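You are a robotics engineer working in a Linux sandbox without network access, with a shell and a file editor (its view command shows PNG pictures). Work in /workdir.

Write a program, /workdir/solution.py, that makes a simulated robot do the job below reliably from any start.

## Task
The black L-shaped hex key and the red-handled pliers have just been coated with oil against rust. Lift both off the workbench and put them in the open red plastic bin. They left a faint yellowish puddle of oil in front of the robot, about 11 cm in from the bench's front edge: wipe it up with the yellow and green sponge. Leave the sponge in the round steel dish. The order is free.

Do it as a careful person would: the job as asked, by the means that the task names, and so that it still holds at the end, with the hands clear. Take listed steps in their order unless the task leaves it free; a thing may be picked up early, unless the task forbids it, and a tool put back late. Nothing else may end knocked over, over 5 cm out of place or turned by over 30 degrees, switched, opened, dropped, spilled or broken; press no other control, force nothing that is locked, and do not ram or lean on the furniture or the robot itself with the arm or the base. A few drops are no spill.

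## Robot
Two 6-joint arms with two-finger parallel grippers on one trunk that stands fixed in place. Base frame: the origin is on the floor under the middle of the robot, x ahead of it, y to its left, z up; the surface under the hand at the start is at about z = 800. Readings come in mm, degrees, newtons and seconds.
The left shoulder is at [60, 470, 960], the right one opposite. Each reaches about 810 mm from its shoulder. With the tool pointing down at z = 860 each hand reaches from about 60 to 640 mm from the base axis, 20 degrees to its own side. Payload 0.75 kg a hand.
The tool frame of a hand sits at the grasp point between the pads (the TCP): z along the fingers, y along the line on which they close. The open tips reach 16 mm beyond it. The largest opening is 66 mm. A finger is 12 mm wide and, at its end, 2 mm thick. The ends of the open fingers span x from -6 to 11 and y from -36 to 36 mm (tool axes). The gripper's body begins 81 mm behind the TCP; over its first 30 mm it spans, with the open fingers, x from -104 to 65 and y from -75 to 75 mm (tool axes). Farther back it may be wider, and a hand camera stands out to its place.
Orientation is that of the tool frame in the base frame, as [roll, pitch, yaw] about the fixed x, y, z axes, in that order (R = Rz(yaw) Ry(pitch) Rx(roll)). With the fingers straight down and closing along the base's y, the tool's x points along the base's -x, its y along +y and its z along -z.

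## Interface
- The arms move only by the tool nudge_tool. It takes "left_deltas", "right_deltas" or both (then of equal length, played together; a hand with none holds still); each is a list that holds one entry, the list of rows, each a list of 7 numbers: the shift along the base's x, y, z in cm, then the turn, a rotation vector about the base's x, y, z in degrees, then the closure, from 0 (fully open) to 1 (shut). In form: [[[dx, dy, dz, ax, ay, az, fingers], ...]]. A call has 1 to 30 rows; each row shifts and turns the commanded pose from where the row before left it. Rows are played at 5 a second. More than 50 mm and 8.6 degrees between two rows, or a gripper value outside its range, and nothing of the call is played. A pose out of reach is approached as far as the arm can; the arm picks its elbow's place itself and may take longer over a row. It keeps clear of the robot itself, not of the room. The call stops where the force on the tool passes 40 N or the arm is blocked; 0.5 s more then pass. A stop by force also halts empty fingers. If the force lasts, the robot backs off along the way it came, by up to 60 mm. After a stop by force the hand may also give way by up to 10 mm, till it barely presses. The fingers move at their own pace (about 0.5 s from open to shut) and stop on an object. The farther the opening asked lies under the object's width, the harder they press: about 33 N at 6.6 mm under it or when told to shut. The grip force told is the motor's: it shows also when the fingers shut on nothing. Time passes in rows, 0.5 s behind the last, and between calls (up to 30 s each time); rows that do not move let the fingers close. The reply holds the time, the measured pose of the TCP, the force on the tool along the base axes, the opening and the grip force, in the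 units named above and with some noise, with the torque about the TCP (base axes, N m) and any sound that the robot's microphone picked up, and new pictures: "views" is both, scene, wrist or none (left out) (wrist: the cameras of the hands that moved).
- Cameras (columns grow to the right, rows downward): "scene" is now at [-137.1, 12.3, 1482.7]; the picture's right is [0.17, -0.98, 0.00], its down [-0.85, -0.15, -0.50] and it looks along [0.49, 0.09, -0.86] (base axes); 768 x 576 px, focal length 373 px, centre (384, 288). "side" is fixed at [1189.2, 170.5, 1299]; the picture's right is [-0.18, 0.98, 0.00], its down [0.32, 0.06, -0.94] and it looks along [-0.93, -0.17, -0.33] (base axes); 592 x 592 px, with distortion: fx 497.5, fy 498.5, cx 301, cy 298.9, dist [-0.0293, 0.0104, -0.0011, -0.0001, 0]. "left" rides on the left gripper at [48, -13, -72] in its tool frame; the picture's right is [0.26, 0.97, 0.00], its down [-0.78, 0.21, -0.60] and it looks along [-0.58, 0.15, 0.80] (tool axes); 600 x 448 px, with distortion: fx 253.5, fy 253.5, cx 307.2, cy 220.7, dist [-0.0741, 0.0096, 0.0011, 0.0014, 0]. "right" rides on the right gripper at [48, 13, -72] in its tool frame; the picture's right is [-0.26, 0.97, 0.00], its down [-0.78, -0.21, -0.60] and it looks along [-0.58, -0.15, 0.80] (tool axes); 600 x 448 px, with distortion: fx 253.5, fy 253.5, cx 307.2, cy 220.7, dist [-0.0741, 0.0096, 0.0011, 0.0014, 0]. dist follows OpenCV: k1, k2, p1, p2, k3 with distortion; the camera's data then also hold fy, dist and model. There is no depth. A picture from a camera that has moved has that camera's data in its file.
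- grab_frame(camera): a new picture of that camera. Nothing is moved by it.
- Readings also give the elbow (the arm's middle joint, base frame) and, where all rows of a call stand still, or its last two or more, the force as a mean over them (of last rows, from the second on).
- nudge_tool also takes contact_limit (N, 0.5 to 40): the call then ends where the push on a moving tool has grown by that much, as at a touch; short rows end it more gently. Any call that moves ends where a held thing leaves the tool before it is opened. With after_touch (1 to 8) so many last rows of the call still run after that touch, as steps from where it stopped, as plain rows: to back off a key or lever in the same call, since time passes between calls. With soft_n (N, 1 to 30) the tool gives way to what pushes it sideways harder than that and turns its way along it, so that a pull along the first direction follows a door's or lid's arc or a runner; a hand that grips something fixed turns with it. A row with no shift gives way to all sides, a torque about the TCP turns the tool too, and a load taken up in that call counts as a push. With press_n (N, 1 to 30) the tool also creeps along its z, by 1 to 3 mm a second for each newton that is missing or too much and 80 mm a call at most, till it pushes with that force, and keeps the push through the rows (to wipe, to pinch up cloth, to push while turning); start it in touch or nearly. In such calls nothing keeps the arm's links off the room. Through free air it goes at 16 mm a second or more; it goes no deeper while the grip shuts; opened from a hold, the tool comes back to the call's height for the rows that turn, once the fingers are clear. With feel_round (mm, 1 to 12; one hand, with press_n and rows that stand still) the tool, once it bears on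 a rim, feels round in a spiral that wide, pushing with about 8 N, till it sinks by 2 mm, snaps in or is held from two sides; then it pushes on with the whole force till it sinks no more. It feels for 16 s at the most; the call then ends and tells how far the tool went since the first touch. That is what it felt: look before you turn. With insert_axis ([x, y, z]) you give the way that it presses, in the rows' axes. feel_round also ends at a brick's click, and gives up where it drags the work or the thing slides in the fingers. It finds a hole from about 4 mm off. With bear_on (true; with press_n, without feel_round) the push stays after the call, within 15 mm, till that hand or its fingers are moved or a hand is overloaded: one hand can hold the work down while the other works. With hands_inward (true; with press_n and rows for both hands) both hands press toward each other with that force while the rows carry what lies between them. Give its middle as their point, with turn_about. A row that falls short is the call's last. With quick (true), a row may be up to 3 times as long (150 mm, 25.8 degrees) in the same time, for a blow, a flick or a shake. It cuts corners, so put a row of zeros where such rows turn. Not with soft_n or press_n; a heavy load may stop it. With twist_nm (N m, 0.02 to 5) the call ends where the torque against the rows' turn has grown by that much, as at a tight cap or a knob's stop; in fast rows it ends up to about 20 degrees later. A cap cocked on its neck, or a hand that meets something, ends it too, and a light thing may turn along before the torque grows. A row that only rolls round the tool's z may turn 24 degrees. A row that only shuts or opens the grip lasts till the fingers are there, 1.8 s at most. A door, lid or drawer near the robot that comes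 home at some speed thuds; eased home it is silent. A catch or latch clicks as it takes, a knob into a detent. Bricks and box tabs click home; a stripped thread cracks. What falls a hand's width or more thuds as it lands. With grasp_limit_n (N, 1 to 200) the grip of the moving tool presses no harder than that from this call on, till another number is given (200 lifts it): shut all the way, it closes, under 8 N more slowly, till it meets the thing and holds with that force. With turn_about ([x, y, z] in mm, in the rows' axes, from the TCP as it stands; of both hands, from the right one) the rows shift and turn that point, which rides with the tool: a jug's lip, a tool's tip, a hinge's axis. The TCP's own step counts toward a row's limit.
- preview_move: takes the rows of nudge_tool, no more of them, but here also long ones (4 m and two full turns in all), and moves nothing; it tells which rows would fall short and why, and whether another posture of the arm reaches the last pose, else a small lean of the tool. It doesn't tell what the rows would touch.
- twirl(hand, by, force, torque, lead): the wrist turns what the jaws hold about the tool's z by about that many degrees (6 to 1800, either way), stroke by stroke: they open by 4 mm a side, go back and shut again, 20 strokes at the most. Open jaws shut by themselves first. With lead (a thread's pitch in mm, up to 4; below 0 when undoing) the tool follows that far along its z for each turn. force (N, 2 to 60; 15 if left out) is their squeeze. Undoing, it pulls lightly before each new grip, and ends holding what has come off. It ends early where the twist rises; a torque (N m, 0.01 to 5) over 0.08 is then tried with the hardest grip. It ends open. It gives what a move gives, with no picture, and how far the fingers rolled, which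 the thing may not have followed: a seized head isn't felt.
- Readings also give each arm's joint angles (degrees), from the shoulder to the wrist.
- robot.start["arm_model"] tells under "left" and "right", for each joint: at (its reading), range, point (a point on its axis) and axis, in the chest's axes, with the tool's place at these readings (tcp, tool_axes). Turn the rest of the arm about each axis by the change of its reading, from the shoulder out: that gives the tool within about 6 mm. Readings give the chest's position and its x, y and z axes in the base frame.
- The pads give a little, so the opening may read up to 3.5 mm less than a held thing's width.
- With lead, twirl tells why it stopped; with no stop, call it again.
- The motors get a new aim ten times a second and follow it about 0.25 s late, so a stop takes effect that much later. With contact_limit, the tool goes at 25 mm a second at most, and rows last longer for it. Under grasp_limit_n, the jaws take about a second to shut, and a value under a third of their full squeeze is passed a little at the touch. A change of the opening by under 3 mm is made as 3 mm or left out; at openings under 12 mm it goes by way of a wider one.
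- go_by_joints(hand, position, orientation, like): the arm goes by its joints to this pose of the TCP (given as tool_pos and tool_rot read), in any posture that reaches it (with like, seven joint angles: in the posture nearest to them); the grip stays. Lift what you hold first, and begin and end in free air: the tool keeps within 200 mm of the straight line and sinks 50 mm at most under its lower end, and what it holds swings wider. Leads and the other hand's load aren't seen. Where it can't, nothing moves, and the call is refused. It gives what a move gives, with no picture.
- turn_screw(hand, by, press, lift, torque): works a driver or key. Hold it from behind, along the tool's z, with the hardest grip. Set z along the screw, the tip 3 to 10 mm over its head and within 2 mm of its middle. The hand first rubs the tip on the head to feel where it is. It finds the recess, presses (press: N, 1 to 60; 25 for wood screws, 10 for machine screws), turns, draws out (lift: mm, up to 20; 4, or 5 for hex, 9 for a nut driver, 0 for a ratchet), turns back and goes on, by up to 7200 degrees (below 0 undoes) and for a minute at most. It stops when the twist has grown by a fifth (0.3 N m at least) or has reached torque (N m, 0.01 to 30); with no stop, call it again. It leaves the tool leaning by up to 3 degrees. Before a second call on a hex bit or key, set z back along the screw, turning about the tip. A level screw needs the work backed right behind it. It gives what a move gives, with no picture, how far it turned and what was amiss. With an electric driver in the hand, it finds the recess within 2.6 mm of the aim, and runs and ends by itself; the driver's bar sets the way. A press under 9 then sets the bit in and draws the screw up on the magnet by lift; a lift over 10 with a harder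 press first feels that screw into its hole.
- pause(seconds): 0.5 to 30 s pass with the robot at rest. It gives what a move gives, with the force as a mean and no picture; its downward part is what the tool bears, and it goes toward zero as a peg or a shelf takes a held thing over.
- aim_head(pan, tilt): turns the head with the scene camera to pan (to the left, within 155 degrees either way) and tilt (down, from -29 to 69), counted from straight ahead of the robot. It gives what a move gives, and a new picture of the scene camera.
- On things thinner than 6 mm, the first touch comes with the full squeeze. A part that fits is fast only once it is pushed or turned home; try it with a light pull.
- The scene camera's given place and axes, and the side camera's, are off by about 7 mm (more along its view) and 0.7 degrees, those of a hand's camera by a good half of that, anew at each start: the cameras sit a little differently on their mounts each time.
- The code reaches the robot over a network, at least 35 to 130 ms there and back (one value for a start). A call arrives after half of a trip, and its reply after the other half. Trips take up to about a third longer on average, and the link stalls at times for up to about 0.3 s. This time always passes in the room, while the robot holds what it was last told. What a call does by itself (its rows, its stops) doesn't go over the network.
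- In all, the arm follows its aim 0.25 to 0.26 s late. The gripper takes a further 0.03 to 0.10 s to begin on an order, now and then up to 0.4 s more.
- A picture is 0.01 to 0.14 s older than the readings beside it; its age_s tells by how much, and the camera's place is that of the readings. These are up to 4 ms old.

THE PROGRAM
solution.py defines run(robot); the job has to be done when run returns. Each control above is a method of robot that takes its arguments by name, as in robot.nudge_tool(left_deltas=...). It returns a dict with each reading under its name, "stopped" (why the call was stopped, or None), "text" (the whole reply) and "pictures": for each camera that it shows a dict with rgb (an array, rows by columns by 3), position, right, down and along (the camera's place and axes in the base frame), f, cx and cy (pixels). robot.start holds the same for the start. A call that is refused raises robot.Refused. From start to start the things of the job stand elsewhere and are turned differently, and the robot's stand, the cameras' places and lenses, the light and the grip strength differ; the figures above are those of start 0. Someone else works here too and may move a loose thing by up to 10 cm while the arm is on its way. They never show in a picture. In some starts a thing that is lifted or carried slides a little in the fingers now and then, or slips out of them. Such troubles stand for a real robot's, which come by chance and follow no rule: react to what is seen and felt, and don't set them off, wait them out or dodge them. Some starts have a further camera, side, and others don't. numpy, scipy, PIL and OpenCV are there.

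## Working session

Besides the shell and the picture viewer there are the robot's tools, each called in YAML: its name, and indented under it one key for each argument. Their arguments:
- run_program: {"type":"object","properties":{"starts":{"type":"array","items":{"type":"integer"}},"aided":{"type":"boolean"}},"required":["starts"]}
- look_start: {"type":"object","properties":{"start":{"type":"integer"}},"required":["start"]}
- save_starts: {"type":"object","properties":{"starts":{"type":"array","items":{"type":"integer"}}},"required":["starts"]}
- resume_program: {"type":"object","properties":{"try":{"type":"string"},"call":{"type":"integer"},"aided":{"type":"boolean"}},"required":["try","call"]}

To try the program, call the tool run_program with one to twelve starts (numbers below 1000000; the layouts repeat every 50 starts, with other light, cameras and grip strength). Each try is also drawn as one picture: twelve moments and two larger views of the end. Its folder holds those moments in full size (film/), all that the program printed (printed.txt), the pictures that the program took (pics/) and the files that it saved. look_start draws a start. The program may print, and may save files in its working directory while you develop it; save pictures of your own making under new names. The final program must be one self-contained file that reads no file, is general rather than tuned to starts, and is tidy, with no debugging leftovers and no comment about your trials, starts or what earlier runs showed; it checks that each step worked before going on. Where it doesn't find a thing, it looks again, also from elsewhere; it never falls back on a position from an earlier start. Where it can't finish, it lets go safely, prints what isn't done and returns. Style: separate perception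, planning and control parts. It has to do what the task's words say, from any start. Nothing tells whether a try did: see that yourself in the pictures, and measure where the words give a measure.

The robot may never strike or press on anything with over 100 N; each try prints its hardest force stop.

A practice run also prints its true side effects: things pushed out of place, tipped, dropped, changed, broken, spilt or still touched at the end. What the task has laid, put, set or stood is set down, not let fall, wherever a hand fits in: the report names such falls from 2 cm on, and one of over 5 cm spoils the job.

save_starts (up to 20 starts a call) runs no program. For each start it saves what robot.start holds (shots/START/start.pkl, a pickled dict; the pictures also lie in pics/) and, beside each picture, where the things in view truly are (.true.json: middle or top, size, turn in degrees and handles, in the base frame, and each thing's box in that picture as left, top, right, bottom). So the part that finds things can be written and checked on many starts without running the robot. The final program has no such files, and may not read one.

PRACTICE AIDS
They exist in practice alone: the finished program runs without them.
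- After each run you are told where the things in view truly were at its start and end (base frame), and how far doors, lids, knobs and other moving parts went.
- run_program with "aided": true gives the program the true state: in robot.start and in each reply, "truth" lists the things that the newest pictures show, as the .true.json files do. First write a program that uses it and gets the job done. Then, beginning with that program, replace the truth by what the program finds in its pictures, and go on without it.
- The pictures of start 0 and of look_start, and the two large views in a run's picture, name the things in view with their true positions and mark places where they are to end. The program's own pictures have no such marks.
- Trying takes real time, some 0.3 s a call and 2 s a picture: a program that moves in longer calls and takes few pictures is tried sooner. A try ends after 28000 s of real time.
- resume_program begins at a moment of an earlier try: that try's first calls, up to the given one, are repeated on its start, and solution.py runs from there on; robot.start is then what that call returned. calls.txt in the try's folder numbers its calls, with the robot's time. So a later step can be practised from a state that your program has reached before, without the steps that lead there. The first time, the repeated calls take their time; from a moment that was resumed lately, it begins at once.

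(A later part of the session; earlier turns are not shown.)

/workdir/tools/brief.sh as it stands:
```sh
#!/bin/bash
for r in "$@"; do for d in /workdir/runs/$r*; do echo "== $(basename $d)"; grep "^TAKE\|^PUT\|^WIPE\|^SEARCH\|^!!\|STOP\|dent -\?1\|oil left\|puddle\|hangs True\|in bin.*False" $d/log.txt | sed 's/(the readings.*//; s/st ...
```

run_program:
  starts: [253,124,125,104,106,117]

```text
start 253: the program ran to its end; ended at 416 s after 302 calls; force stops 3, the hardest at 40 N; side effects: pliers was let fall 3 cm into its place; picture: runs/038_start253/film.png
truly, at the start (base frame, mm): hex key middle [547.0, -36.0, 805.0], turned 121.0 degrees; parts bin middle [372.0, 80.0, 862.0], turned 1.0 degrees; pliers middle [451.0, -138.0, 808.0], turned 0.0 degrees; sponge middle [400.0, -342.0, 816.0]; steel parts dish middle [540.0, -300.0, 821.0], turned -90.0 degrees; new pump inlet nut middle [661.0, -157.0, 937.0], turned to -0.0 degrees (shut 0.0, open 360.0)
truly, at the end (base frame, mm): hex key middle [369.0, 127.0, 809.0], turned 13.0 degrees; parts bin middle [372.0, 82.0, 862.0], turned 1.0 degrees; pliers middle [366.0, 77.0, 821.0], turned -88.0 degrees; sponge middle [543.0, -299.0, 830.0]; steel parts dish middle [540.0, -300.0, 821.0], turned -90.0 degrees; right washer wheel middle [685.0, 387.0, 953.0], turned to 0.0 degrees (shut 0.0, open 360.0)
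truly, parts that move: new pump inlet nut turns from 0 (shut) to 360 (open) degrees: -0 at the start, -0 to -0 on the way, -0 at the end; right washer wheel turns from 0 (shut) to 360 (open) degrees: 0 at the start, 0 to 0 on the way, 0 at the end; new pump soap barb slides from 0 (shut) to 0 (open) mm: 0 at the start, 0 to 0 on the way, 0 at the end
[#302] Done.

start 124: the program ran to its end; ended at 478 s after 375 calls; force stops 0; side effects: none; picture: runs/038_start124/film.png
truly, at the start (base frame, mm): hex key middle [568.0, 55.0, 805.0], turned -43.0 degrees; parts bin middle [365.0, 147.0, 862.0], turned 31.0 degrees; pliers middle [467.0, -120.0, 808.0], turned -173.0 degrees; sponge middle [337.0, -327.0, 816.0]; steel parts dish middle [501.0, -312.0, 821.0], turned -158.0 degrees; right washer wheel middle [685.0, 387.0, 953.0], turned to 0.0 degrees (shut 0.0, open 360.0); new pump inlet nut middle [661.0, -157.0, 937.0], turned to -0.0 degrees (shut 0.0, open 360.0); hose coupler middle [743.0, 646.0, 1169.0], turned -135.0 degrees; dipstick middle [818.0, 437.0, 1101.0], turned -124.0 degrees; oil filler neck middle [830.0, 439.0, 1090.0], slid to -0.0 (shut 0.0, open 0.0); fuel tank middle [820.0, 528.0, 1192.0], slid to -0.0 (shut 0.0, open 0.0); pump bolt middle [645.0, 688.0, 806.0], turned -138.0 degrees
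truly, at the end (base frame, mm): hex key middle [384.0, 138.0, 809.0], turned -30.0 degrees; parts bin middle [365.0, 146.0, 862.0], turned 31.0 degrees; pliers middle [366.0, 153.0, 820.0], turned 124.0 degrees; sponge middle [498.0, -310.0, 830.0]; steel parts dish middle [501.0, -312.0, 821.0], turned -158.0 degrees; right washer wheel middle [685.0, 387.0, 953.0], turned to 0.0 degrees (shut 0.0, open 360.0)
truly, parts that move: right washer wheel turns from 0 (shut) to 360 (open) degrees: 0 at the start, 0 to 0 on the way, 0 at the end; new pump inlet nut turns from 0 (shut) to 360 (open) degrees: -0 at the start, -0 to -0 on the way, -0 at the end; oil filler neck slides from 0 (shut) to 0 (open) mm: -0 at the start, -0 to -0 on the way, -0 at the end; fuel tank slides from 0 (shut) to 0 (open) mm: -0 at the start, -0 to -0 on the way, -0 at the end; new pump soap barb slides from 0 (shut) to 0 (open) mm: 0 at the start, 0 to 0 on the way, 0 at the end
[#375] Done.

start 125: the program ran to its end; ended at 471 s after 353 calls; force stops 0; side effects: none; picture: runs/038_start125/film.png
truly, at the start (base frame, mm): hex key middle [525.0, 41.0, 805.0], turned -173.0 degrees; parts bin middle [426.0, 263.0, 862.0], turned 54.0 degrees; pliers middle [501.0, -88.0, 808.0], turned 0.0 degrees; sponge middle [399.0, -292.0, 816.0]; steel parts dish middle [564.0, -292.0, 821.0], turned -171.0 degrees
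truly, at the end (base frame, mm): hex key middle [411.0, 263.0, 809.0], turned 175.0 degrees; parts bin middle [426.0, 263.0, 862.0], turned 54.0 degrees; pliers middle [430.0, 270.0, 821.0], turned 146.0 degrees; sponge middle [563.0, -293.0, 830.0]; steel parts dish middle [564.0, -292.0, 821.0], turned -171.0 degrees
truly, parts that move: new pump inlet nut turns from 0 (shut) to 360 (open) degrees: -0 at the start, -0 to -0 on the way, -0 at the end; new pump soap barb slides from 0 (shut) to 0 (open) mm: 0 at the start, 0 to 0 on the way, 0 at the end; right washer wheel turns from 0 (shut) to 360 (open) degrees: 0 at the start, 0 to 0 on the way, 0 at the end
[#353] Done.

start 104: the program ran to its end; ended at 482 s after 366 calls; force stops 0; side effects: pliers was let fall 2 cm into its place; picture: runs/038_start104/film.png
truly, at the start (base frame, mm): hex key middle [478.0, 5.0, 805.0], turned -142.0 degrees; parts bin middle [381.0, 199.0, 862.0], turned 179.0 degrees; pliers middle [401.0, -88.0, 808.0], turned 0.0 degrees; sponge middle [375.0, -256.0, 816.0]; steel parts dish middle [515.0, -311.0, 821.0], turned -91.0 degrees; new pump inlet nut middle [611.0, -107.0, 937.0], turned to -0.0 degrees (shut 0.0, open 360.0); socket middle [615.0, 58.0, 813.0], turned -75.0 degrees
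truly, at the end (base frame, mm): hex key middle [375.0, 173.0, 809.0], turned 125.0 degrees; parts bin middle [380.0, 199.0, 862.0], turned 179.0 degrees; pliers middle [387.0, 194.0, 818.0], turned 94.0 degrees; sponge middle [515.0, -314.0, 830.0]; steel parts dish middle [515.0, -311.0, 821.0], turned -91.0 degrees; right washer wheel middle [635.0, 437.0, 953.0], turned to 0.0 degrees (shut 0.0, open 360.0)
truly, parts that move: new pump inlet nut turns from 0 (shut) to 360 (open) degrees: -0 at the start, -0 to -0 on the way, -0 at the end; right washer wheel turns from 0 (shut) to 360 (open) degrees: 0 at the start, 0 to 0 on the way, 0 at the end; new pump soap barb slides from 0 (shut) to 0 (open) mm: 0 at the start, 0 to 0 on the way, 0 at the end
[#366] Done.

start 106: the program ran to its end; ended at 470 s after 350 calls; force stops 0; side effects: pliers was let fall 3 cm into its place; picture: runs/038_start106/film.png
truly, at the start (base frame, mm): hex key middle [532.0, 11.0, 805.0], turned 67.0 degrees; parts bin middle [374.0, 221.0, 862.0], turned -121.0 degrees; pliers middle [451.0, -88.0, 808.0], turned 0.0 degrees; sponge middle [380.0, -271.0, 816.0]; steel parts dish middle [528.0, -270.0, 821.0], turned 4.0 degrees; new pump inlet nut middle [661.0, -107.0, 937.0], turned to -0.0 degrees (shut 0.0, open 360.0)
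truly, at the end (base frame, mm): hex key middle [410.0, 210.0, 809.0], turned 17.0 degrees; parts bin middle [374.0, 221.0, 862.0], turned -120.0 degrees; pliers middle [368.0, 233.0, 818.0], turned 151.0 degrees; sponge middle [525.0, -260.0, 830.0]; steel parts dish middle [528.0, -270.0, 821.0], turned 4.0 degrees; right washer wheel middle [686.0, 436.0, 953.0], turned to 0.0 degrees (shut 0.0, open 360.0)
truly, parts that move: new pump inlet nut turns from 0 (shut) to 360 (open) degrees: -0 at the start, -0 to -0 on the way, -0 at the end; right washer wheel turns from 0 (shut) to 360 (open) degrees: 0 at the start, 0 to 0 on the way, 0 at the end; new pump soap barb slides from 0 (shut) to 0 (open) mm: 0 at the start, 0 to 0 on the way, 0 at the end
[#350] Done.

start 117: the program ran to its end; ended at 544 s after 399 calls; force stops 1, the hardest at 40 N; side effects: none; picture: runs/038_start117/film.png
truly, at the start (base frame, mm): hex key middle [580.0, 108.0, 805.0], turned 23.0 degrees; parts bin middle [385.0, 246.0, 862.0], turned 33.0 degrees; pliers middle [451.0, -88.0, 808.0], turned 0.0 degrees; sponge middle [369.0, -248.0, 816.0]; steel parts dish middle [540.0, -250.0, 821.0], turned -90.0 degrees; new pump inlet nut middle [661.0, -107.0, 937.0], turned to -0.0 degrees (shut 0.0, open 360.0)
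truly, at the end (base frame, mm): hex key middle [367.0, 269.0, 809.0], turned 153.0 degrees; parts bin middle [385.0, 246.0, 862.0], turned 33.0 degrees; pliers middle [389.0, 236.0, 819.0], turned 123.0 degrees; sponge middle [543.0, -248.0, 830.0]; steel parts dish middle [540.0, -250.0, 821.0], turned -90.0 degrees; right washer wheel middle [686.0, 436.0, 953.0], turned to 0.0 degrees (shut 0.0, open 360.0)
truly, parts that move: new pump inlet nut turns from 0 (shut) to 360 (open) degrees: -0 at the start, -0 to -0 on the way, -0 at the end; right washer wheel turns from 0 (shut) to 360 (open) degrees: 0 at the start, 0 to 0 on the way, 0 at the end; new pump soap barb slides from 0 (shut) to 0 (open) mm: 0 at the start, 0 to 0 on the way, 0 at the end
[#92] Looking again: a close look showed the pliers elsewhere.
[#149] Looking again: the pliers slid in the fingers.
[#174] Looking again: something on the bench has moved.
[#399] Done.
```

```bash
cd /workdir; python3 tools/t_touch.py 38; for d in runs/038*; do grep -h "^TAKE.*key\|STOP" $d/log.txt | sed 's/(the readings.*//; s/stopped in row//' | cut -c1-140; done
```

```text
38_104 lh -1.9 (4,6) rp +0.1 (0,-2) lp +0.6 (3,5) reg fail 2/27
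38_106 lh +0.1? (-7,2) rp +1.6 (-5,-2) lp +1.0 (-6,2) reg fail 4/26
38_117 lh +2.4? (-0,-0) rp +1.8 (-1,-4) lp +2.9? (-0,-0) reg fail 12/30
38_124 lh +1.9 (-4,-0) rp -0.0 (-5,1) lp +0.1 (-5,-1) reg fail 1/26
38_125 lh -0.0 (-2,1) rp +0.2 (-1,-4) lp -0.7 (-5,-2) reg fail 2/26
38_253 lh +4.5 (-6,-0) rp -1.3 (-2,0) reg fail 2/22
TAKE left hex key at (75, 0) turn 0 lean -24 roll 8 open 38 cost 21.9 [503.   -5.  804.7] [307.9 -14.  -21. ]
TAKE left hex key at (75, 0) turn 180 lean -24 roll 0 open 38 cost 12.7 [498.1   6.  802. ] [336.3  -9.6 -22. ]
TAKE left hex key at (42, 0) turn 180 lean -24 roll 0 open 38 cost 11.5 [570.9  90.4 802. ] [293.2 -22.1  -9.5]
    #328 t450 right 6 rows [51.4 61.  -0. ] {'press_n': 2, 'insert_axis': [0, 0, -1]} -> w 36.2 g 7.8 F [13.4, 14.5, 2.8] STOP  6 (right han
TAKE left hex key at (58, 0) turn 0 lean 8 roll -24 open 38 cost 27.6 [555.4  69.5 808.4] [ 47.8 -22.  -12.4]
TAKE left hex key at (58, 0) turn 0 lean -32 roll 0 open 38 cost 14.3 [535.1  38.5 802.6] [276.4 -31.8  -3.6]
TAKE left hex key at (0, 22) turn 270 lean 40 roll 0 open 38 cost 19.5 [585.2  -3.8 803.2] [480.9 -34.3 -20.6]
    #213 t292 right 9 rows [127.3  19.3   0. ] {'press_n': 2, 'insert_axis': [0, 0, -1]} -> w 39.0 g 7.8 F [14.5, 11.8, 0.8] STOP  5 (right 
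    #231 t324 right 9 rows [125.6  21.1   0. ] {'press_n': 2, 'insert_axis': [0, 0, -1]} -> w 37.4 g 6.9 F [8.1, 8.1, 4.3] STOP  5 (right ha
    #249 t356 right 9 rows [130.1  18.3   0. ] {'press_n': 2, 'insert_axis': [0, 0, -1]} -> w 37.7 g 8.0 F [8.8, 8.7, 3.7] STOP  4 (right ha
```

run_program:
  starts: [158,109,163,161,105,107]

```text
start 158: the program ran to its end; ended at 407 s after 284 calls; force stops 0; side effects: none; picture: runs/039_start158/film.png
truly, at the start (base frame, mm): hex key middle [446.0, 52.0, 805.0], turned 137.0 degrees; parts bin middle [334.0, 322.0, 862.0], turned 26.0 degrees; pliers middle [401.0, -38.0, 808.0], turned 0.0 degrees; sponge middle [292.0, -188.0, 816.0]; steel parts dish middle [449.0, -183.0, 821.0], turned 81.0 degrees; new pump inlet nut middle [611.0, -57.0, 937.0], turned to -0.0 degrees (shut 0.0, open 360.0)
truly, at the end (base frame, mm): hex key middle [359.0, 296.0, 809.0], turned -168.0 degrees; parts bin middle [334.0, 322.0, 862.0], turned 26.0 degrees; pliers middle [343.0, 310.0, 817.0], turned 115.0 degrees; sponge middle [455.0, -195.0, 831.0]; steel parts dish middle [449.0, -183.0, 821.0], turned 81.0 degrees; right washer wheel middle [636.0, 486.0, 953.0], turned to 0.0 degrees (shut 0.0, open 360.0)
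truly, parts that move: new pump inlet nut turns from 0 (shut) to 360 (open) degrees: -0 at the start, -0 to -0 on the way, -0 at the end; right washer wheel turns from 0 (shut) to 360 (open) degrees: 0 at the start, 0 to 0 on the way, 0 at the end; new pump soap barb slides from 0 (shut) to 0 (open) mm: 0 at the start, 0 to 0 on the way, 0 at the end
[#284] Done.

start 109: the program ran to its end; ended at 521 s after 363 calls; force stops 0; side effects: none; picture: runs/039_start109/film.png
truly, at the start (base frame, mm): hex key middle [474.0, 19.0, 805.0], turned 156.0 degrees; parts bin middle [320.0, 312.0, 862.0], turned 80.0 degrees; pliers middle [401.0, -88.0, 808.0], turned 0.0 degrees; sponge middle [265.0, -271.0, 816.0]; steel parts dish middle [450.0, -245.0, 821.0], turned 78.0 degrees; new pump inlet nut middle [611.0, -107.0, 937.0], turned to -0.0 degrees (shut 0.0, open 360.0); socket middle [615.0, 130.0, 813.0], turned -115.0 degrees; socket middle [615.0, 58.0, 813.0], turned -75.0 degrees; socket middle [619.0, 94.0, 813.0], turned -95.0 degrees
truly, at the end (base frame, mm): hex key middle [351.0, 310.0, 809.0], turned -118.0 degrees; parts bin middle [320.0, 312.0, 862.0], turned 80.0 degrees; pliers middle [298.0, 305.0, 815.0], turned -11.0 degrees; sponge middle [451.0, -244.0, 830.0]; steel parts dish middle [450.0, -245.0, 821.0], turned 78.0 degrees; right washer wheel middle [635.0, 437.0, 953.0], turned to 0.0 degrees (shut 0.0, open 360.0)
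truly, parts that move: new pump inlet nut turns from 0 (shut) to 360 (open) degrees: -0 at the start, -0 to -0 on the way, -0 at the end; right washer wheel turns from 0 (shut) to 360 (open) degrees: 0 at the start, 0 to 0 on the way, 0 at the end; new pump soap barb slides from 0 (shut) to 0 (open) mm: 0 at the start, 0 to 0 on the way, 0 at the end
[#88] Looking again: a close look showed the pliers elsewhere.
[#363] Done.

start 163: the program ran to its end; ended at 469 s after 343 calls; force stops 0; side effects: pliers was let fall 3 cm into its place; picture: runs/039_start163/film.png
truly, at the start (base frame, mm): hex key middle [505.0, 9.0, 805.0], turned 96.0 degrees; parts bin middle [360.0, 191.0, 862.0], turned -38.0 degrees; pliers middle [469.0, -120.0, 808.0], turned 93.0 degrees; sponge middle [366.0, -325.0, 816.0]; steel parts dish middle [506.0, -356.0, 821.0], turned -178.0 degrees; new pump inlet nut middle [661.0, -157.0, 937.0], turned to -0.0 degrees (shut 0.0, open 360.0); right washer wheel middle [686.0, 386.0, 953.0], turned to 0.0 degrees (shut 0.0, open 360.0)
truly, at the end (base frame, mm): hex key middle [404.0, 199.0, 809.0], turned -53.0 degrees; parts bin middle [360.0, 191.0, 862.0], turned -37.0 degrees; pliers middle [358.0, 199.0, 814.0], turned -129.0 degrees; sponge middle [508.0, -354.0, 830.0]; steel parts dish middle [506.0, -356.0, 821.0], turned -178.0 degrees; right washer wheel middle [686.0, 386.0, 953.0], turned to 0.0 degrees (shut 0.0, open 360.0)
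truly, parts that move: new pump inlet nut turns from 0 (shut) to 360 (open) degrees: -0 at the start, -0 to -0 on the way, -0 at the end; right washer wheel turns from 0 (shut) to 360 (open) degrees: 0 at the start, 0 to 0 on the way, 0 at the end; new pump soap barb slides from 0 (shut) to 0 (open) mm: 0 at the start, 0 to 0 on the way, 0 at the end
[#343] Done.

start 161: the program ran to its end; ended at 700 s after 519 calls; force stops 1, the hardest at 40 N; side effects: none; picture: runs/039_start161/film.png
truly, at the start (base frame, mm): hex key middle [604.0, 101.0, 805.0], turned -15.0 degrees; parts bin middle [331.0, 234.0, 862.0], turned 177.0 degrees; pliers middle [432.0, -80.0, 808.0], turned 174.0 degrees; sponge middle [377.0, -194.0, 816.0]; steel parts dish middle [446.0, -340.0, 821.0], turned -4.0 degrees; new pump inlet nut middle [661.0, -107.0, 937.0], turned to -0.0 degrees (shut 0.0, open 360.0)
truly, at the end (base frame, mm): hex key middle [348.0, 271.0, 809.0], turned -13.0 degrees; parts bin middle [330.0, 234.0, 862.0], turned 177.0 degrees; pliers middle [345.0, 235.0, 821.0], turned 87.0 degrees; sponge middle [442.0, -329.0, 830.0]; steel parts dish middle [446.0, -340.0, 821.0], turned -4.0 degrees; right washer wheel middle [686.0, 436.0, 953.0], turned to 0.0 degrees (shut 0.0, open 360.0)
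truly, parts that move: new pump inlet nut turns from 0 (shut) to 360 (open) degrees: -0 at the start, -0 to -0 on the way, -0 at the end; right washer wheel turns from 0 (shut) to 360 (open) degrees: 0 at the start, 0 to 0 on the way, 0 at the end; new pump soap barb slides from 0 (shut) to 0 (open) mm: 0 at the start, 0 to 0 on the way, 0 at the end
[#89] Looking again: a close look showed the pliers elsewhere.
[#130] Looking again: the pliers slid in the fingers.
[#162] Looking again: something on the bench has moved.
[#328] Looking again: a finger landed on the sponge.
[#359] Looking again: a finger landed on the sponge.
[#519] Done.

start 105: the program ran to its end; ended at 531 s after 415 calls; force stops 0; side effects: none; picture: runs/039_start105/film.png
truly, at the start (base frame, mm): hex key middle [511.0, 56.0, 805.0], turned 7.0 degrees; parts bin middle [332.0, 294.0, 862.0], turned -74.0 degrees; pliers middle [401.0, -88.0, 808.0], turned 0.0 degrees; sponge middle [344.0, -291.0, 816.0]; steel parts dish middle [490.0, -250.0, 821.0], turned -90.0 degrees; new pump inlet nut middle [611.0, -107.0, 937.0], turned to -0.0 degrees (shut 0.0, open 360.0); socket middle [615.0, 58.0, 813.0], turned -75.0 degrees; socket middle [619.0, 22.0, 813.0], turned -55.0 degrees; socket middle [619.0, 94.0, 813.0], turned -95.0 degrees; socket middle [615.0, 130.0, 813.0], turned -115.0 degrees
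truly, at the end (base frame, mm): hex key middle [355.0, 312.0, 809.0], turned 47.0 degrees; parts bin middle [332.0, 294.0, 862.0], turned -74.0 degrees; pliers middle [349.0, 304.0, 821.0], turned -160.0 degrees; sponge middle [496.0, -257.0, 830.0]; steel parts dish middle [490.0, -251.0, 821.0], turned -90.0 degrees; right washer wheel middle [636.0, 436.0, 953.0], turned to 0.0 degrees (shut 0.0, open 360.0)
truly, parts that move: new pump inlet nut turns from 0 (shut) to 360 (open) degrees: -0 at the start, -0 to -0 on the way, -0 at the end; right washer wheel turns from 0 (shut) to 360 (open) degrees: 0 at the start, 0 to 0 on the way, 0 at the end; new pump soap barb slides from 0 (shut) to 0 (open) mm: 0 at the start, 0 to 0 on the way, 0 at the end
[#415] Done.

start 107: the program ran to its end; ended at 480 s after 349 calls; force stops 0; side effects: none; picture: runs/039_start107/film.png
truly, at the start (base frame, mm): hex key middle [469.0, -6.0, 805.0], turned -100.0 degrees; parts bin middle [312.0, 201.0, 862.0], turned -27.0 degrees; pliers middle [401.0, -138.0, 808.0], turned 0.0 degrees; sponge middle [449.0, -240.0, 816.0]; steel parts dish middle [446.0, -396.0, 821.0], turned 88.0 degrees; right washer wheel middle [635.0, 387.0, 953.0], turned to 0.0 degrees (shut 0.0, open 360.0); new pump inlet nut middle [611.0, -157.0, 937.0], turned to -0.0 degrees (shut 0.0, open 360.0); hose coupler middle [693.0, 646.0, 1169.0], turned -135.0 degrees; dipstick middle [768.0, 437.0, 1101.0], turned -124.0 degrees; oil filler neck middle [780.0, 439.0, 1090.0], slid to -0.0 (shut 0.0, open 0.0); fuel tank middle [770.0, 528.0, 1192.0], slid to -0.0 (shut 0.0, open 0.0); fuel cap middle [768.0, 525.0, 1272.0], turned -135.0 degrees; pump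 bolt middle [595.0, 688.0, 806.0], turned -138.0 degrees; socket middle [678.0, 620.0, 817.0], turned -126.0 degrees; engine switch middle [813.0, 401.0, 1220.0], turned to 0.0 degrees (shut 0.0, open 90.0); new pump soap barb middle [703.0, -234.0, 880.0], slid to 0.0 (shut 0.0, open 0.0)
truly, at the end (base frame, mm): hex key middle [318.0, 187.0, 809.0], turned -86.0 degrees; parts bin middle [312.0, 201.0, 862.0], turned -27.0 degrees; pliers middle [309.0, 197.0, 821.0], turned -116.0 degrees; sponge middle [444.0, -384.0, 830.0]; steel parts dish middle [446.0, -396.0, 821.0], turned 89.0 degrees; right washer wheel middle [635.0, 387.0, 953.0], turned to 0.0 degrees (shut 0.0, open 360.0); new pump inlet nut middle [611.0, -157.0, 937.0], turned to -0.0 degrees (shut 0.0, open 360.0)
truly, parts that move: right washer wheel turns from 0 (shut) to 360 (open) degrees: 0 at the start, 0 to 0 on the way, 0 at the end; new pump inlet nut turns from 0 (shut) to 360 (open) degrees: -0 at the start, -0 to -0 on the way, -0 at the end; oil filler neck slides from 0 (shut) to 0 (open) mm: -0 at the start, -0 to -0 on the way, -0 at the end; fuel tank slides from 0 (shut) to 0 (open) mm: -0 at the start, -0 to -0 on the way, -0 at the end; engine switch turns from 0 (shut) to 90 (open) degrees: 0 at the start, 0 to 0 on the way, 0 at the end; new pump soap barb slides from 0 (shut) to 0 (open) mm: 0 at the start, 0 to 0 on the way, 0 at the end
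[#349] Done.
```

```bash
cd /workdir && cat build.sh && ./build.sh && wc solution.py && wc src/*.py && awk 'length > 120' solution.py | wc -l && python -m pyflakes solution.py 2>&1 | head
```

```text
#!/bin/bash
# build.sh [extra files]: concatenates the parts into solution.py
cd /workdir
python3 - "$@" <<'P'
import sys
parts=['a_models','b_perception','c_planning','d_control','e_job']
s="\n\n\n".join(open(f'src/{p}.py').read().strip('\n') for p in parts)+"\n"
for f in sys.argv[1:]: s+=open(f'src/{f}.py').read()
open('solution.py','w').write(s)
compile(s,'solution.py','exec')
P
 1806 10130 84891 solution.py
  375  2188 16182 src/a_models.py
  504  3188 26023 src/b_perception.py
  298  1839 14853 src/c_planning.py
  206  1096  9581 src/d_control.py
  415  1819 18244 src/e_job.py
   10    66   480 src/z_cal.py
   22    88   840 src/z_carry.py
    9    16   159 src/z_clean.py
   77   664  5604 src/z_dev.py
   22   130  1085 src/z_entry.py
   20   145  1310 src/z_grip.py
   14    42   397 src/z_hang.py
   17    82   739 src/z_slip.py
   28   150  1297 src/z_sponge.py
 2017 11513 96794 total
4
python3.13: No module named pyflakes
```

```bash
cd /workdir && sed -n 1,420p solution.py
```

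```text
"""Put the oiled hex key and pliers in the bin, wipe up the oil, leave the sponge in the dish.

Lengths are in mm and angles in radians. The working frame is the base frame as the head
camera sees it: every hand picture is registered to the wood grain in the head's picture,
which tells where the hand really is.

Parts: models (shapes), perception, planning, control, and the job itself.
"""
from collections import defaultdict
from contextlib import suppress
from dataclasses import dataclass, replace
from functools import cached_property, lru_cache
from itertools import product

import cv2
import numpy as np
from scipy.ndimage import binary_fill_holes, map_coordinates
from scipy.optimize import least_squares, minimize
from scipy.spatial import ConvexHull
from scipy.spatial.transform import Rotation

DEG = np.pi / 180


# ======================================================================================
# Models: the bench, the things and the hand
# ======================================================================================

BENCH = 800.0
PLATFORM_EDGE, PLATFORM_HEIGHT = 175.0, 40.0            # what the arms are mounted on
ZONE_MIDDLE, ZONE_HALF = (450.0, 0.0), (250.0, 560.0)   # where things are looked for


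def spin(angle):
    c, s = np.cos(angle), np.sin(angle)
    return np.array([[c, -s], [s, c]])


def wrap(angle):
    return (angle + np.pi) % (2 * np.pi) - np.pi


def turned(rotvec):
    return Rotation.from_rotvec(rotvec).as_matrix()


def span(low, high, step):
    return np.linspace(low, high, int(np.ceil(abs(high - low) / step)) + 1)


def corners(xs, ys, zs):
    return np.array(list(product(xs, ys, zs)), float)


def at_height(xy, height):
    return np.concatenate([xy, np.full(xy.shape[:-1] + (1,), BENCH + height)], -1)


def ramp(value, zero, one):
    return np.clip((value - zero) / (one - zero), 0, 1)


def to_strokes(points, strokes):
    """Signed distance from 2-D points to round-ended strokes (start, end, radius)."""
    distances = []
    for start, end, radius in strokes:
        way = np.subtract(end, start)
        along = np.clip((points - start) @ way / (way @ way), 0, 1)
        distances.append(np.linalg.norm(points - start - along[..., None] * way, axis=-1) - radius)
    return np.min(distances, axis=0)


def to_rectangle(points, half, rounding=0.0):
    out = np.abs(points) - np.array(half) + rounding
    return np.linalg.norm(np.maximum(out, 0), axis=-1) + np.minimum(out.max(-1), 0) - rounding


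def both_sides(strokes):
    return strokes + [((a[0], -a[1]), (b[0], -b[1]), r) for a, b, r in strokes]


PLIERS_GRIPS = both_sides([((-98, 20.5), (-68, 21), 6.3), ((-68, 21), (-40, 19.5), 6.3),
                           ((-40, 19.5), (-7, 14.5), 6.8)])
PLIERS_STEEL = both_sides([((0, 13), (18, 7), 3.5), ((24, 4), (52, 4), 8), ((52, 3), (68, 0), 5)])
PLIERS_HINGE, PLIERS_SPREAD = 31.0, 25 * DEG
KEY_ARMS = [((0, 0), (106, 0), 4.2), ((0, 0), (0, 33), 4.2)]
DISH_RADIUS, DISH_FLOOR_RADIUS = 75.0, 61.0
BIN_HALF, BIN_WALL, BIN_HEIGHT, BIN_LIP, BIN_LIP_HALF = (117.5, 74.5), 4.0, 125.0, 68.0, 62.0
BIN_FLOOR, DISH_FLOOR = 4.0, 14.0
MAX_OPENING, FULL_FORCE = 66.0, 200.0


def spread_out(points, angle):
    """Points of the pliers with the two halves turned apart about the hinge by the angle."""
    if not angle:
        return points
    x, y = points[..., 0] - PLIERS_HINGE, points[..., 1]
    bearing = np.maximum(np.arctan2(np.abs(y), np.abs(x)) + angle / 2, 0)
    ways = np.stack([np.sign(x) * np.cos(bearing), np.sign(y) * np.sin(bearing)], -1)
    return ways * np.hypot(x, y)[..., None] + (PLIERS_HINGE, 0)


def bin_faces():
    """The bin's floor and walls as quadrilaterals; its low end is at +x."""
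    (a, b), top, lip, gap = np.array(BIN_HALF) - 1, BIN_HEIGHT, BIN_LIP, BIN_LIP_HALF
    c, d = a - 3, b - 2
    faces = [[(-c, -d, 0), (c, -d, 0), (c, d, 0), (-c, d, 0)],
             [(-c, -d, 0), (-c, d, 0), (-a, b, top), (-a, -b, top)],
             [(c, -d, 0), (c, d, 0), (a, b, lip), (a, -b, lip)]]
    for s in (-1, 1):
        faces += [[(-c, s * d, 0), (c, s * d, 0), (a, s * b, top), (-a, s * b, top)],
                  [(a, s * gap, lip), (a, s * b, lip), (a, s * b, top), (a, s * gap, top)]]
    return np.array(faces, float)


@dataclass(frozen=True)
class Hold:
    """A part by which a thing may be held, in the thing's frame."""
    point: tuple
    cost: float
    openings: tuple            # of the fingers on the way in, each with its cost
    widths: tuple              # between which the fingers should come to rest
    release: float             # opening that lets it go
    rolls: tuple = ()          # degrees by which one finger may stand higher than the other, each with its cost
    direction: float = 0.0
    force: float = FULL_FORCE
    give: float = 4.0          # by which the width may change while the thing sits well
    height: float = 0.0        # of the fingertips over the thing's underside
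    most_spread: float = np.inf


@dataclass(frozen=True)
class Mark:
    """The flat, coloured part by which a thing is recognised."""
    colour: str
    outline: object            # signed distance to it
    height: float
    rim: float = 6.0           # width of the band round it that must not have the colour
    hollow: float = np.inf     # deeper than this inside, it may be covered


@dataclass(frozen=True, eq=False)
class Kind:
    """A kind of thing in one posture, in its own frame. All postures of a kind count as equal."""
    name: str
    outline: object            # signed distance to its footprint
    height: float
    radius: float
    least_match: float
    mark: Mark = None
    blocks: tuple = ()         # coloured convex parts, for what is recognised by its silhouette
    holds: tuple = ()
    symmetry: float = 2 * np.pi
    handed: bool = False
    hinged: bool = False

    def __eq__(self, other):
        return isinstance(other, Kind) and self.name == other.name

    def __hash__(self):
        return hash(self.name)

    @cached_property
    def footprint(self):
        """Points along the edge of the footprint."""
        axis = span(-self.radius, self.radius, 1.0)
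        points = np.stack(np.meshgrid(axis, axis), -1).reshape(-1, 2)
        edge = points[np.abs(self.outline(points)) < 0.6]
        return edge[np.unique(np.round(edge / 7), axis=0, return_index=True)[1]]


def slab(half_length, across, upward, rounding):
    """A block with rounded upright edges, from its extents."""
    middles = corners((rounding - half_length, half_length - rounding), np.add(across, (rounding, -rounding)), upward)
    arc = rounding * np.array([(np.cos(a), np.sin(a), 0) for a in np.arange(12) * 30 * DEG])
    points = (middles[:, None] + arc).reshape(-1, 3)
    return points[ConvexHull(points).vertices]


def sponge_posture(half_width, height, green, yellow, hold, symmetry):
    """The sponge lying one way; green and yellow are the extents of its layers across and upward."""
    rounding = half_width / 4.5
    blocks = (("green", slab(45.7, *green, rounding)), ("yellow", slab(45.7, *yellow, rounding)))
    holds = tuple(replace(hold, point=(x, 0), cost=abs(x) / 12) for x in (0, -12, 12))
    return Kind("sponge", lambda p: to_rectangle(p, (45, half_width), 6), height, 55, 0.4,
                blocks=blocks, holds=holds, symmetry=symmetry)


KEY_HOLD = Hold((0, 22), 4, ((38, 0), (24, 1.5)), (5, 13), 22, ((8, 8), (16, 13), (24, 19)), direction=np.pi / 2)
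KEY_HOLDS = (KEY_HOLD, *(replace(KEY_HOLD, point=(x, 0), cost=cost, direction=0)
                         for x, cost in ((42, 0), (28, 0.6), (58, 0.6), (75, 2.5), (90, 5))))
PLIERS_HOLDS = (Hold((-27, 0), 0, ((66, 0),), (42, 56), 61, ((4, 4),), most_spread=5 * DEG),    # where they balance
                Hold((-14, 0), 4, ((66, 0),), (38, 53), 58, ((4, 4),), most_spread=9 * DEG),
                Hold((10, 0), 9, ((66, 0), (50, 2)), (20, 48), 54, ((4, 4),)))
FLAT_HOLD = Hold((0, 0), 0, ((66, 0),), (45, 60), 66, force=7, give=19, height=9)   # squeezed hard, it rolls over
EDGE_HOLD = Hold((0, 0), 0, ((54, 0),), (12, 34), 60, force=7, give=10, height=20)

KEY = Kind("hex key", lambda p: to_strokes(p, KEY_ARMS), 9, 112, 0.48,
           Mark("thin dark", lambda p: to_strokes(p, KEY_ARMS), 4.5), holds=KEY_HOLDS, handed=True)
PLIERS = Kind("pliers", lambda p: to_strokes(p, PLIERS_GRIPS + PLIERS_STEEL), 17, 112, 0.3,
              Mark("red", lambda p: to_strokes(p, PLIERS_GRIPS), 8), holds=PLIERS_HOLDS, hinged=True)
PLIERS_ON_RED = replace(PLIERS, least_match=0.45, mark=Mark("steel", lambda p: to_strokes(p, PLIERS_STEEL), 8))
SPONGE = sponge_posture(30, 32, ((-31, 31), (24, 32)), ((-31, 31), (0, 24)), FLAT_HOLD, np.pi)
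SPONGE_OVERTURNED = sponge_posture(30, 32, ((-31, 31), (0, 8)), ((-31, 31), (8, 32)), FLAT_HOLD, np.pi)
SPONGE_ON_EDGE = sponge_posture(16, 60, ((8, 16), (0, 60)), ((-16, 8), (0, 60)), EDGE_HOLD, 2 * np.pi)
SPONGE_POSTURES = (SPONGE, SPONGE_OVERTURNED, SPONGE_ON_EDGE)
DISH = Kind("dish", lambda p: np.linalg.norm(p, axis=-1) - DISH_RADIUS, 42, 76, 0.5,
            Mark("steel", lambda p: np.linalg.norm(p, axis=-1) - DISH_RADIUS + 1, 42, rim=10, hollow=20), symmetry=0)
BIN = Kind("bin", lambda p: to_rectangle(p, BIN_HALF), BIN_HEIGHT, 140, 0.5,
           blocks=tuple(("within red", face) for face in bin_faces()), symmetry=np.pi)


@dataclass(frozen=True)
class Thing:
    """A thing where it was seen; side is -1 for the hex key lying on its other face."""
    kind: Kind
    x: float
    y: float
    yaw: float
    side: int = 1
    floor: float = 0.0       # height of what it lies on
    spread: float = 0.0      # how far the pliers are open
    match: float = 1.0       # how well its visible part fits, up to 1
    visible: float = 1.0     # share of it that was in view

    @property
    def xy(self):
        return np.array([self.x, self.y])

    @property
    def top(self):
        return BENCH + self.floor + self.kind.height

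    def world(self, local):
        return spread_out(np.asarray(local, float) * [1, self.side], self.spread) @ spin(self.yaw).T + self.xy

    def local(self, points):
        return spread_out((np.asarray(points)[..., :2] - self.xy) @ spin(self.yaw), -self.spread) * [1, self.side]

    def distance(self, points):
        return self.kind.outline(self.local(points))

    def solids(self):
        """The thing as convex point sets."""
        if self.kind.blocks:
            return [np.c_[self.world(part[:, :2]), BENCH + self.floor + part[:, 2]] for _, part in self.kind.blocks]
        edge = self.world(self.kind.footprint)
        return [np.vstack([at_height(edge, self.floor + height) for height in (0, self.kind.height)])]

    def heights(self, points):
        """How high the thing stands over the bench at these points; both ends of the bin count as high."""
        depth = -self.distance(points)
        if self.kind is BIN:
            return (depth > 0) * np.maximum(BIN_FLOOR, BIN_HEIGHT * ramp(depth, 2 * BIN_WALL, BIN_WALL))
        if self.kind is DISH:
            return (depth > 0) * np.maximum(DISH_FLOOR, DISH.height * ramp(depth, DISH_RADIUS - DISH_FLOOR_RADIUS, 4))
        return (depth > 0) * self.kind.height

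    def shift_from(self, other):
        """The farthest that any part of the thing lies from where it does in other."""
        turn = self.kind.symmetry
        angle = abs((self.yaw - other.yaw + turn / 2) % turn - turn / 2) if turn else 0.0
        angle += abs(self.spread - other.spread) / 2
        flipped = 60.0 * (self.side != other.side or self.kind is not other.kind)
        return np.linalg.norm(self.xy - other.xy) + angle * self.kind.radius + flipped


TIP = np.array([4.0, 0.0, 16.0])   # between the fingertips, in the tool frame
WRIST = 199.7                      # from the wrist joint to the TCP
TOOL_DOWN = np.diag([-1.0, 1.0, -1.0])
# Cross-sections of a finger: z, least x, greatest x, thickness.
FINGER = [(16, -1, 9, 2), (-10, -10, 16, 11), (-35, -19, 23, 23), (-52, -25, 30, 27), (-77, -19, 22, 27)]
# Outline of the left hand's open fingertips as its camera sees them; the right is its mirror image.
TIP_OUTLINE = np.array([[(11.5, -43.0, 0.6), (9.2, -33.3, 16), (-0.6, -33.2, 16), (-2.0, -33, -21.7)],
                        [(11.5, 44.5, -5.9), (8.4, 33.0, 16), (-0.9, 32.7, 16), (-5.1, 33, -2.5)]])


def finger_parts(opening):
    parts = []
    for s in (-1, 1):
        rings = [corners((x0, x1), (s * opening / 2, s * (opening / 2 + t)), (z,)) for z, x0, x1, t in FINGER]
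        parts += [np.vstack(pair) for pair in zip(rings, rings[1:])]
    return parts


def body_parts(sign):
    """Rail, plate, motor, the two camera housings and the wrist, as convex point sets."""
    return [corners((-18, 18), (-76, 76), (-100, -77)),
            np.vstack([corners((-32, 32), (-30, 30), (-101, -97)), corners((-18, 18), (-76, 76), (-101,))]),
            corners((-64, 20), (-16, 16), (-135, -114)),
            corners((20, 65), (-27 * sign, -2 * sign), (-96, -71)),
            np.vstack([corners((x,), (-23, 23), (z,))
                       for x, z in ((-107, -96), (-119, -122), (-75, -141), (-62, -116))]),
            corners((-34, 34), (-34, 34), (-235, -140))]


def skin(part, step=8.0):
    """Points all over the surface of a convex part."""
    points = []
    for a, b, c in part[ConvexHull(part).simplices]:
        n = int(max(np.linalg.norm(a - b), np.linalg.norm(b - c), np.linalg.norm(c - a)) / step * 2) + 1
        points += [a + (b - a) * i / n + (c - a) * j / n for i in range(n + 1) for j in range(n + 1 - i)]
    points = np.vstack([part, points])
    keep = np.unique(np.round(points / step), axis=0, return_index=True)[1]
    return np.vstack([part, points[keep]])


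@lru_cache(None)
def hand_points(sign, opening):
    """Points on the side of the hand that faces the bench, measured from between the tips."""
    points = [skin(part) for part in finger_parts(opening)]
    for part in body_parts(sign):
        surface = skin(part)
        points += [part, surface[surface[:, 2] > part[:, 2].max() - 26]]
    points = np.vstack(points) - TIP
    return points[np.unique(np.round(points / 5), axis=0, return_index=True)[1]]


def orientation(pose):
    """A pose is x, y, z of the point between the fingertips, the yaw, and the lean about x and y."""
    return turned([pose[4], pose[5], 0]) @ turned([0, 0, pose[3]]) @ TOOL_DOWN


def as_pose(tip, tool):
    lean = np.cross([0, 0, 1], -tool[:, 2]) / np.sinc(np.arccos(np.clip(-tool[2, 2], -1, 1)) / np.pi)
    upright = turned(-lean) @ tool @ TOOL_DOWN
    return np.r_[tip, np.arctan2(upright[1, 0], upright[0, 0]), lean[:2]]


def at_level(pose, z):
    return np.r_[pose[:2], z, pose[3:]]


REACH, EASY_REACH = 585.0, 565.0   # shoulder to wrist; in a straighter arm, friction reads as a collision
WRIST_ROLL = 160 * DEG             # yaw either way from straight out


@dataclass(frozen=True)
class Arm:
    name: str
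    sign: int

    @property
    def shoulder(self):
        return np.array([60.0, 470.0 * self.sign, 960.0])

    @property
    def other(self):
        return RIGHT if self is LEFT else LEFT

    @property
    def parking(self):
        return np.array([265.0, 380.0 * self.sign, BENCH + 280, -25 * DEG * self.sign, 0, 0])

    def wrist(self, tips, tool):
        """The wrist joint as seen from the shoulder."""
        return tips - tool @ (TIP + (0, 0, WRIST)) - self.shoulder

    def unwound(self, pose):
        """The pose with its yaw counted the way that the wrist can roll."""
        x, y, _ = self.wrist(pose[:3], orientation(pose))
        outward = np.arctan2(y, x)
        return np.r_[pose[:3], outward + wrap(pose[3] - outward), pose[4:]]

    def within_reach(self, pose):
        """The pose, leaning as far as it must to be reached."""
        pose, reach = np.array(pose), np.interp(pose[2] - BENCH, (40, 120), (REACH, EASY_REACH))
        for _ in range(8):
            wrist = self.wrist(pose[:3], orientation(pose))
            excess = np.clip(np.linalg.norm(wrist) - reach, 0, 25)
            pose[4:] += excess / WRIST * np.array([wrist[1], -wrist[0]]) / np.linalg.norm(wrist[:2])
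        return pose


LEFT, RIGHT = Arm("left", 1), Arm("right", -1)


# ======================================================================================
# Perception
# ======================================================================================

class Grid:
    """A raster on the bench; rows run along x and columns along y."""

    def __init__(self, middle, half, step):
        half = np.broadcast_to(half, 2)
        self.step = step
        self.origin = np.array(middle[:2], float) - half
        self.shape = tuple(int(2 * h / step) + 1 for h in half)

    def xy(self, index):
        return self.origin + np.asarray(index) * self.step

    def index(self, xy):
        return (np.asarray(xy)[..., :2] - self.origin) / self.step

    @cached_property
    def points(self):
        return self.xy(np.moveaxis(np.indices(self.shape), 0, -1))


def disc(radius):
    size = 2 * int(round(radius)) + 1
    return cv2.getStructuringElement(cv2.MORPH_ELLIPSE, (size, size))


def blur(image, sigma):
    rows, columns = np.broadcast_to(sigma, 2)
    return cv2.GaussianBlur(image.astype(np.float32), (0, 0), sigmaX=float(columns), sigmaY=float(rows))


def masked_blur(image, mask, sigma):
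    return blur(image * mask, sigma) / (blur(mask, sigma) + 1e-4)


def climb(score, start, steps, tolerance=0.02):
    """The nearest maximum of score."""
    start, steps = np.array(start, float), np.array(steps, float)
    simplex = np.vstack([np.zeros(len(start)), np.eye(len(start))])
    found = minimize(lambda x: -score(start + x * steps), simplex[0], method="Nelder-Mead",
```

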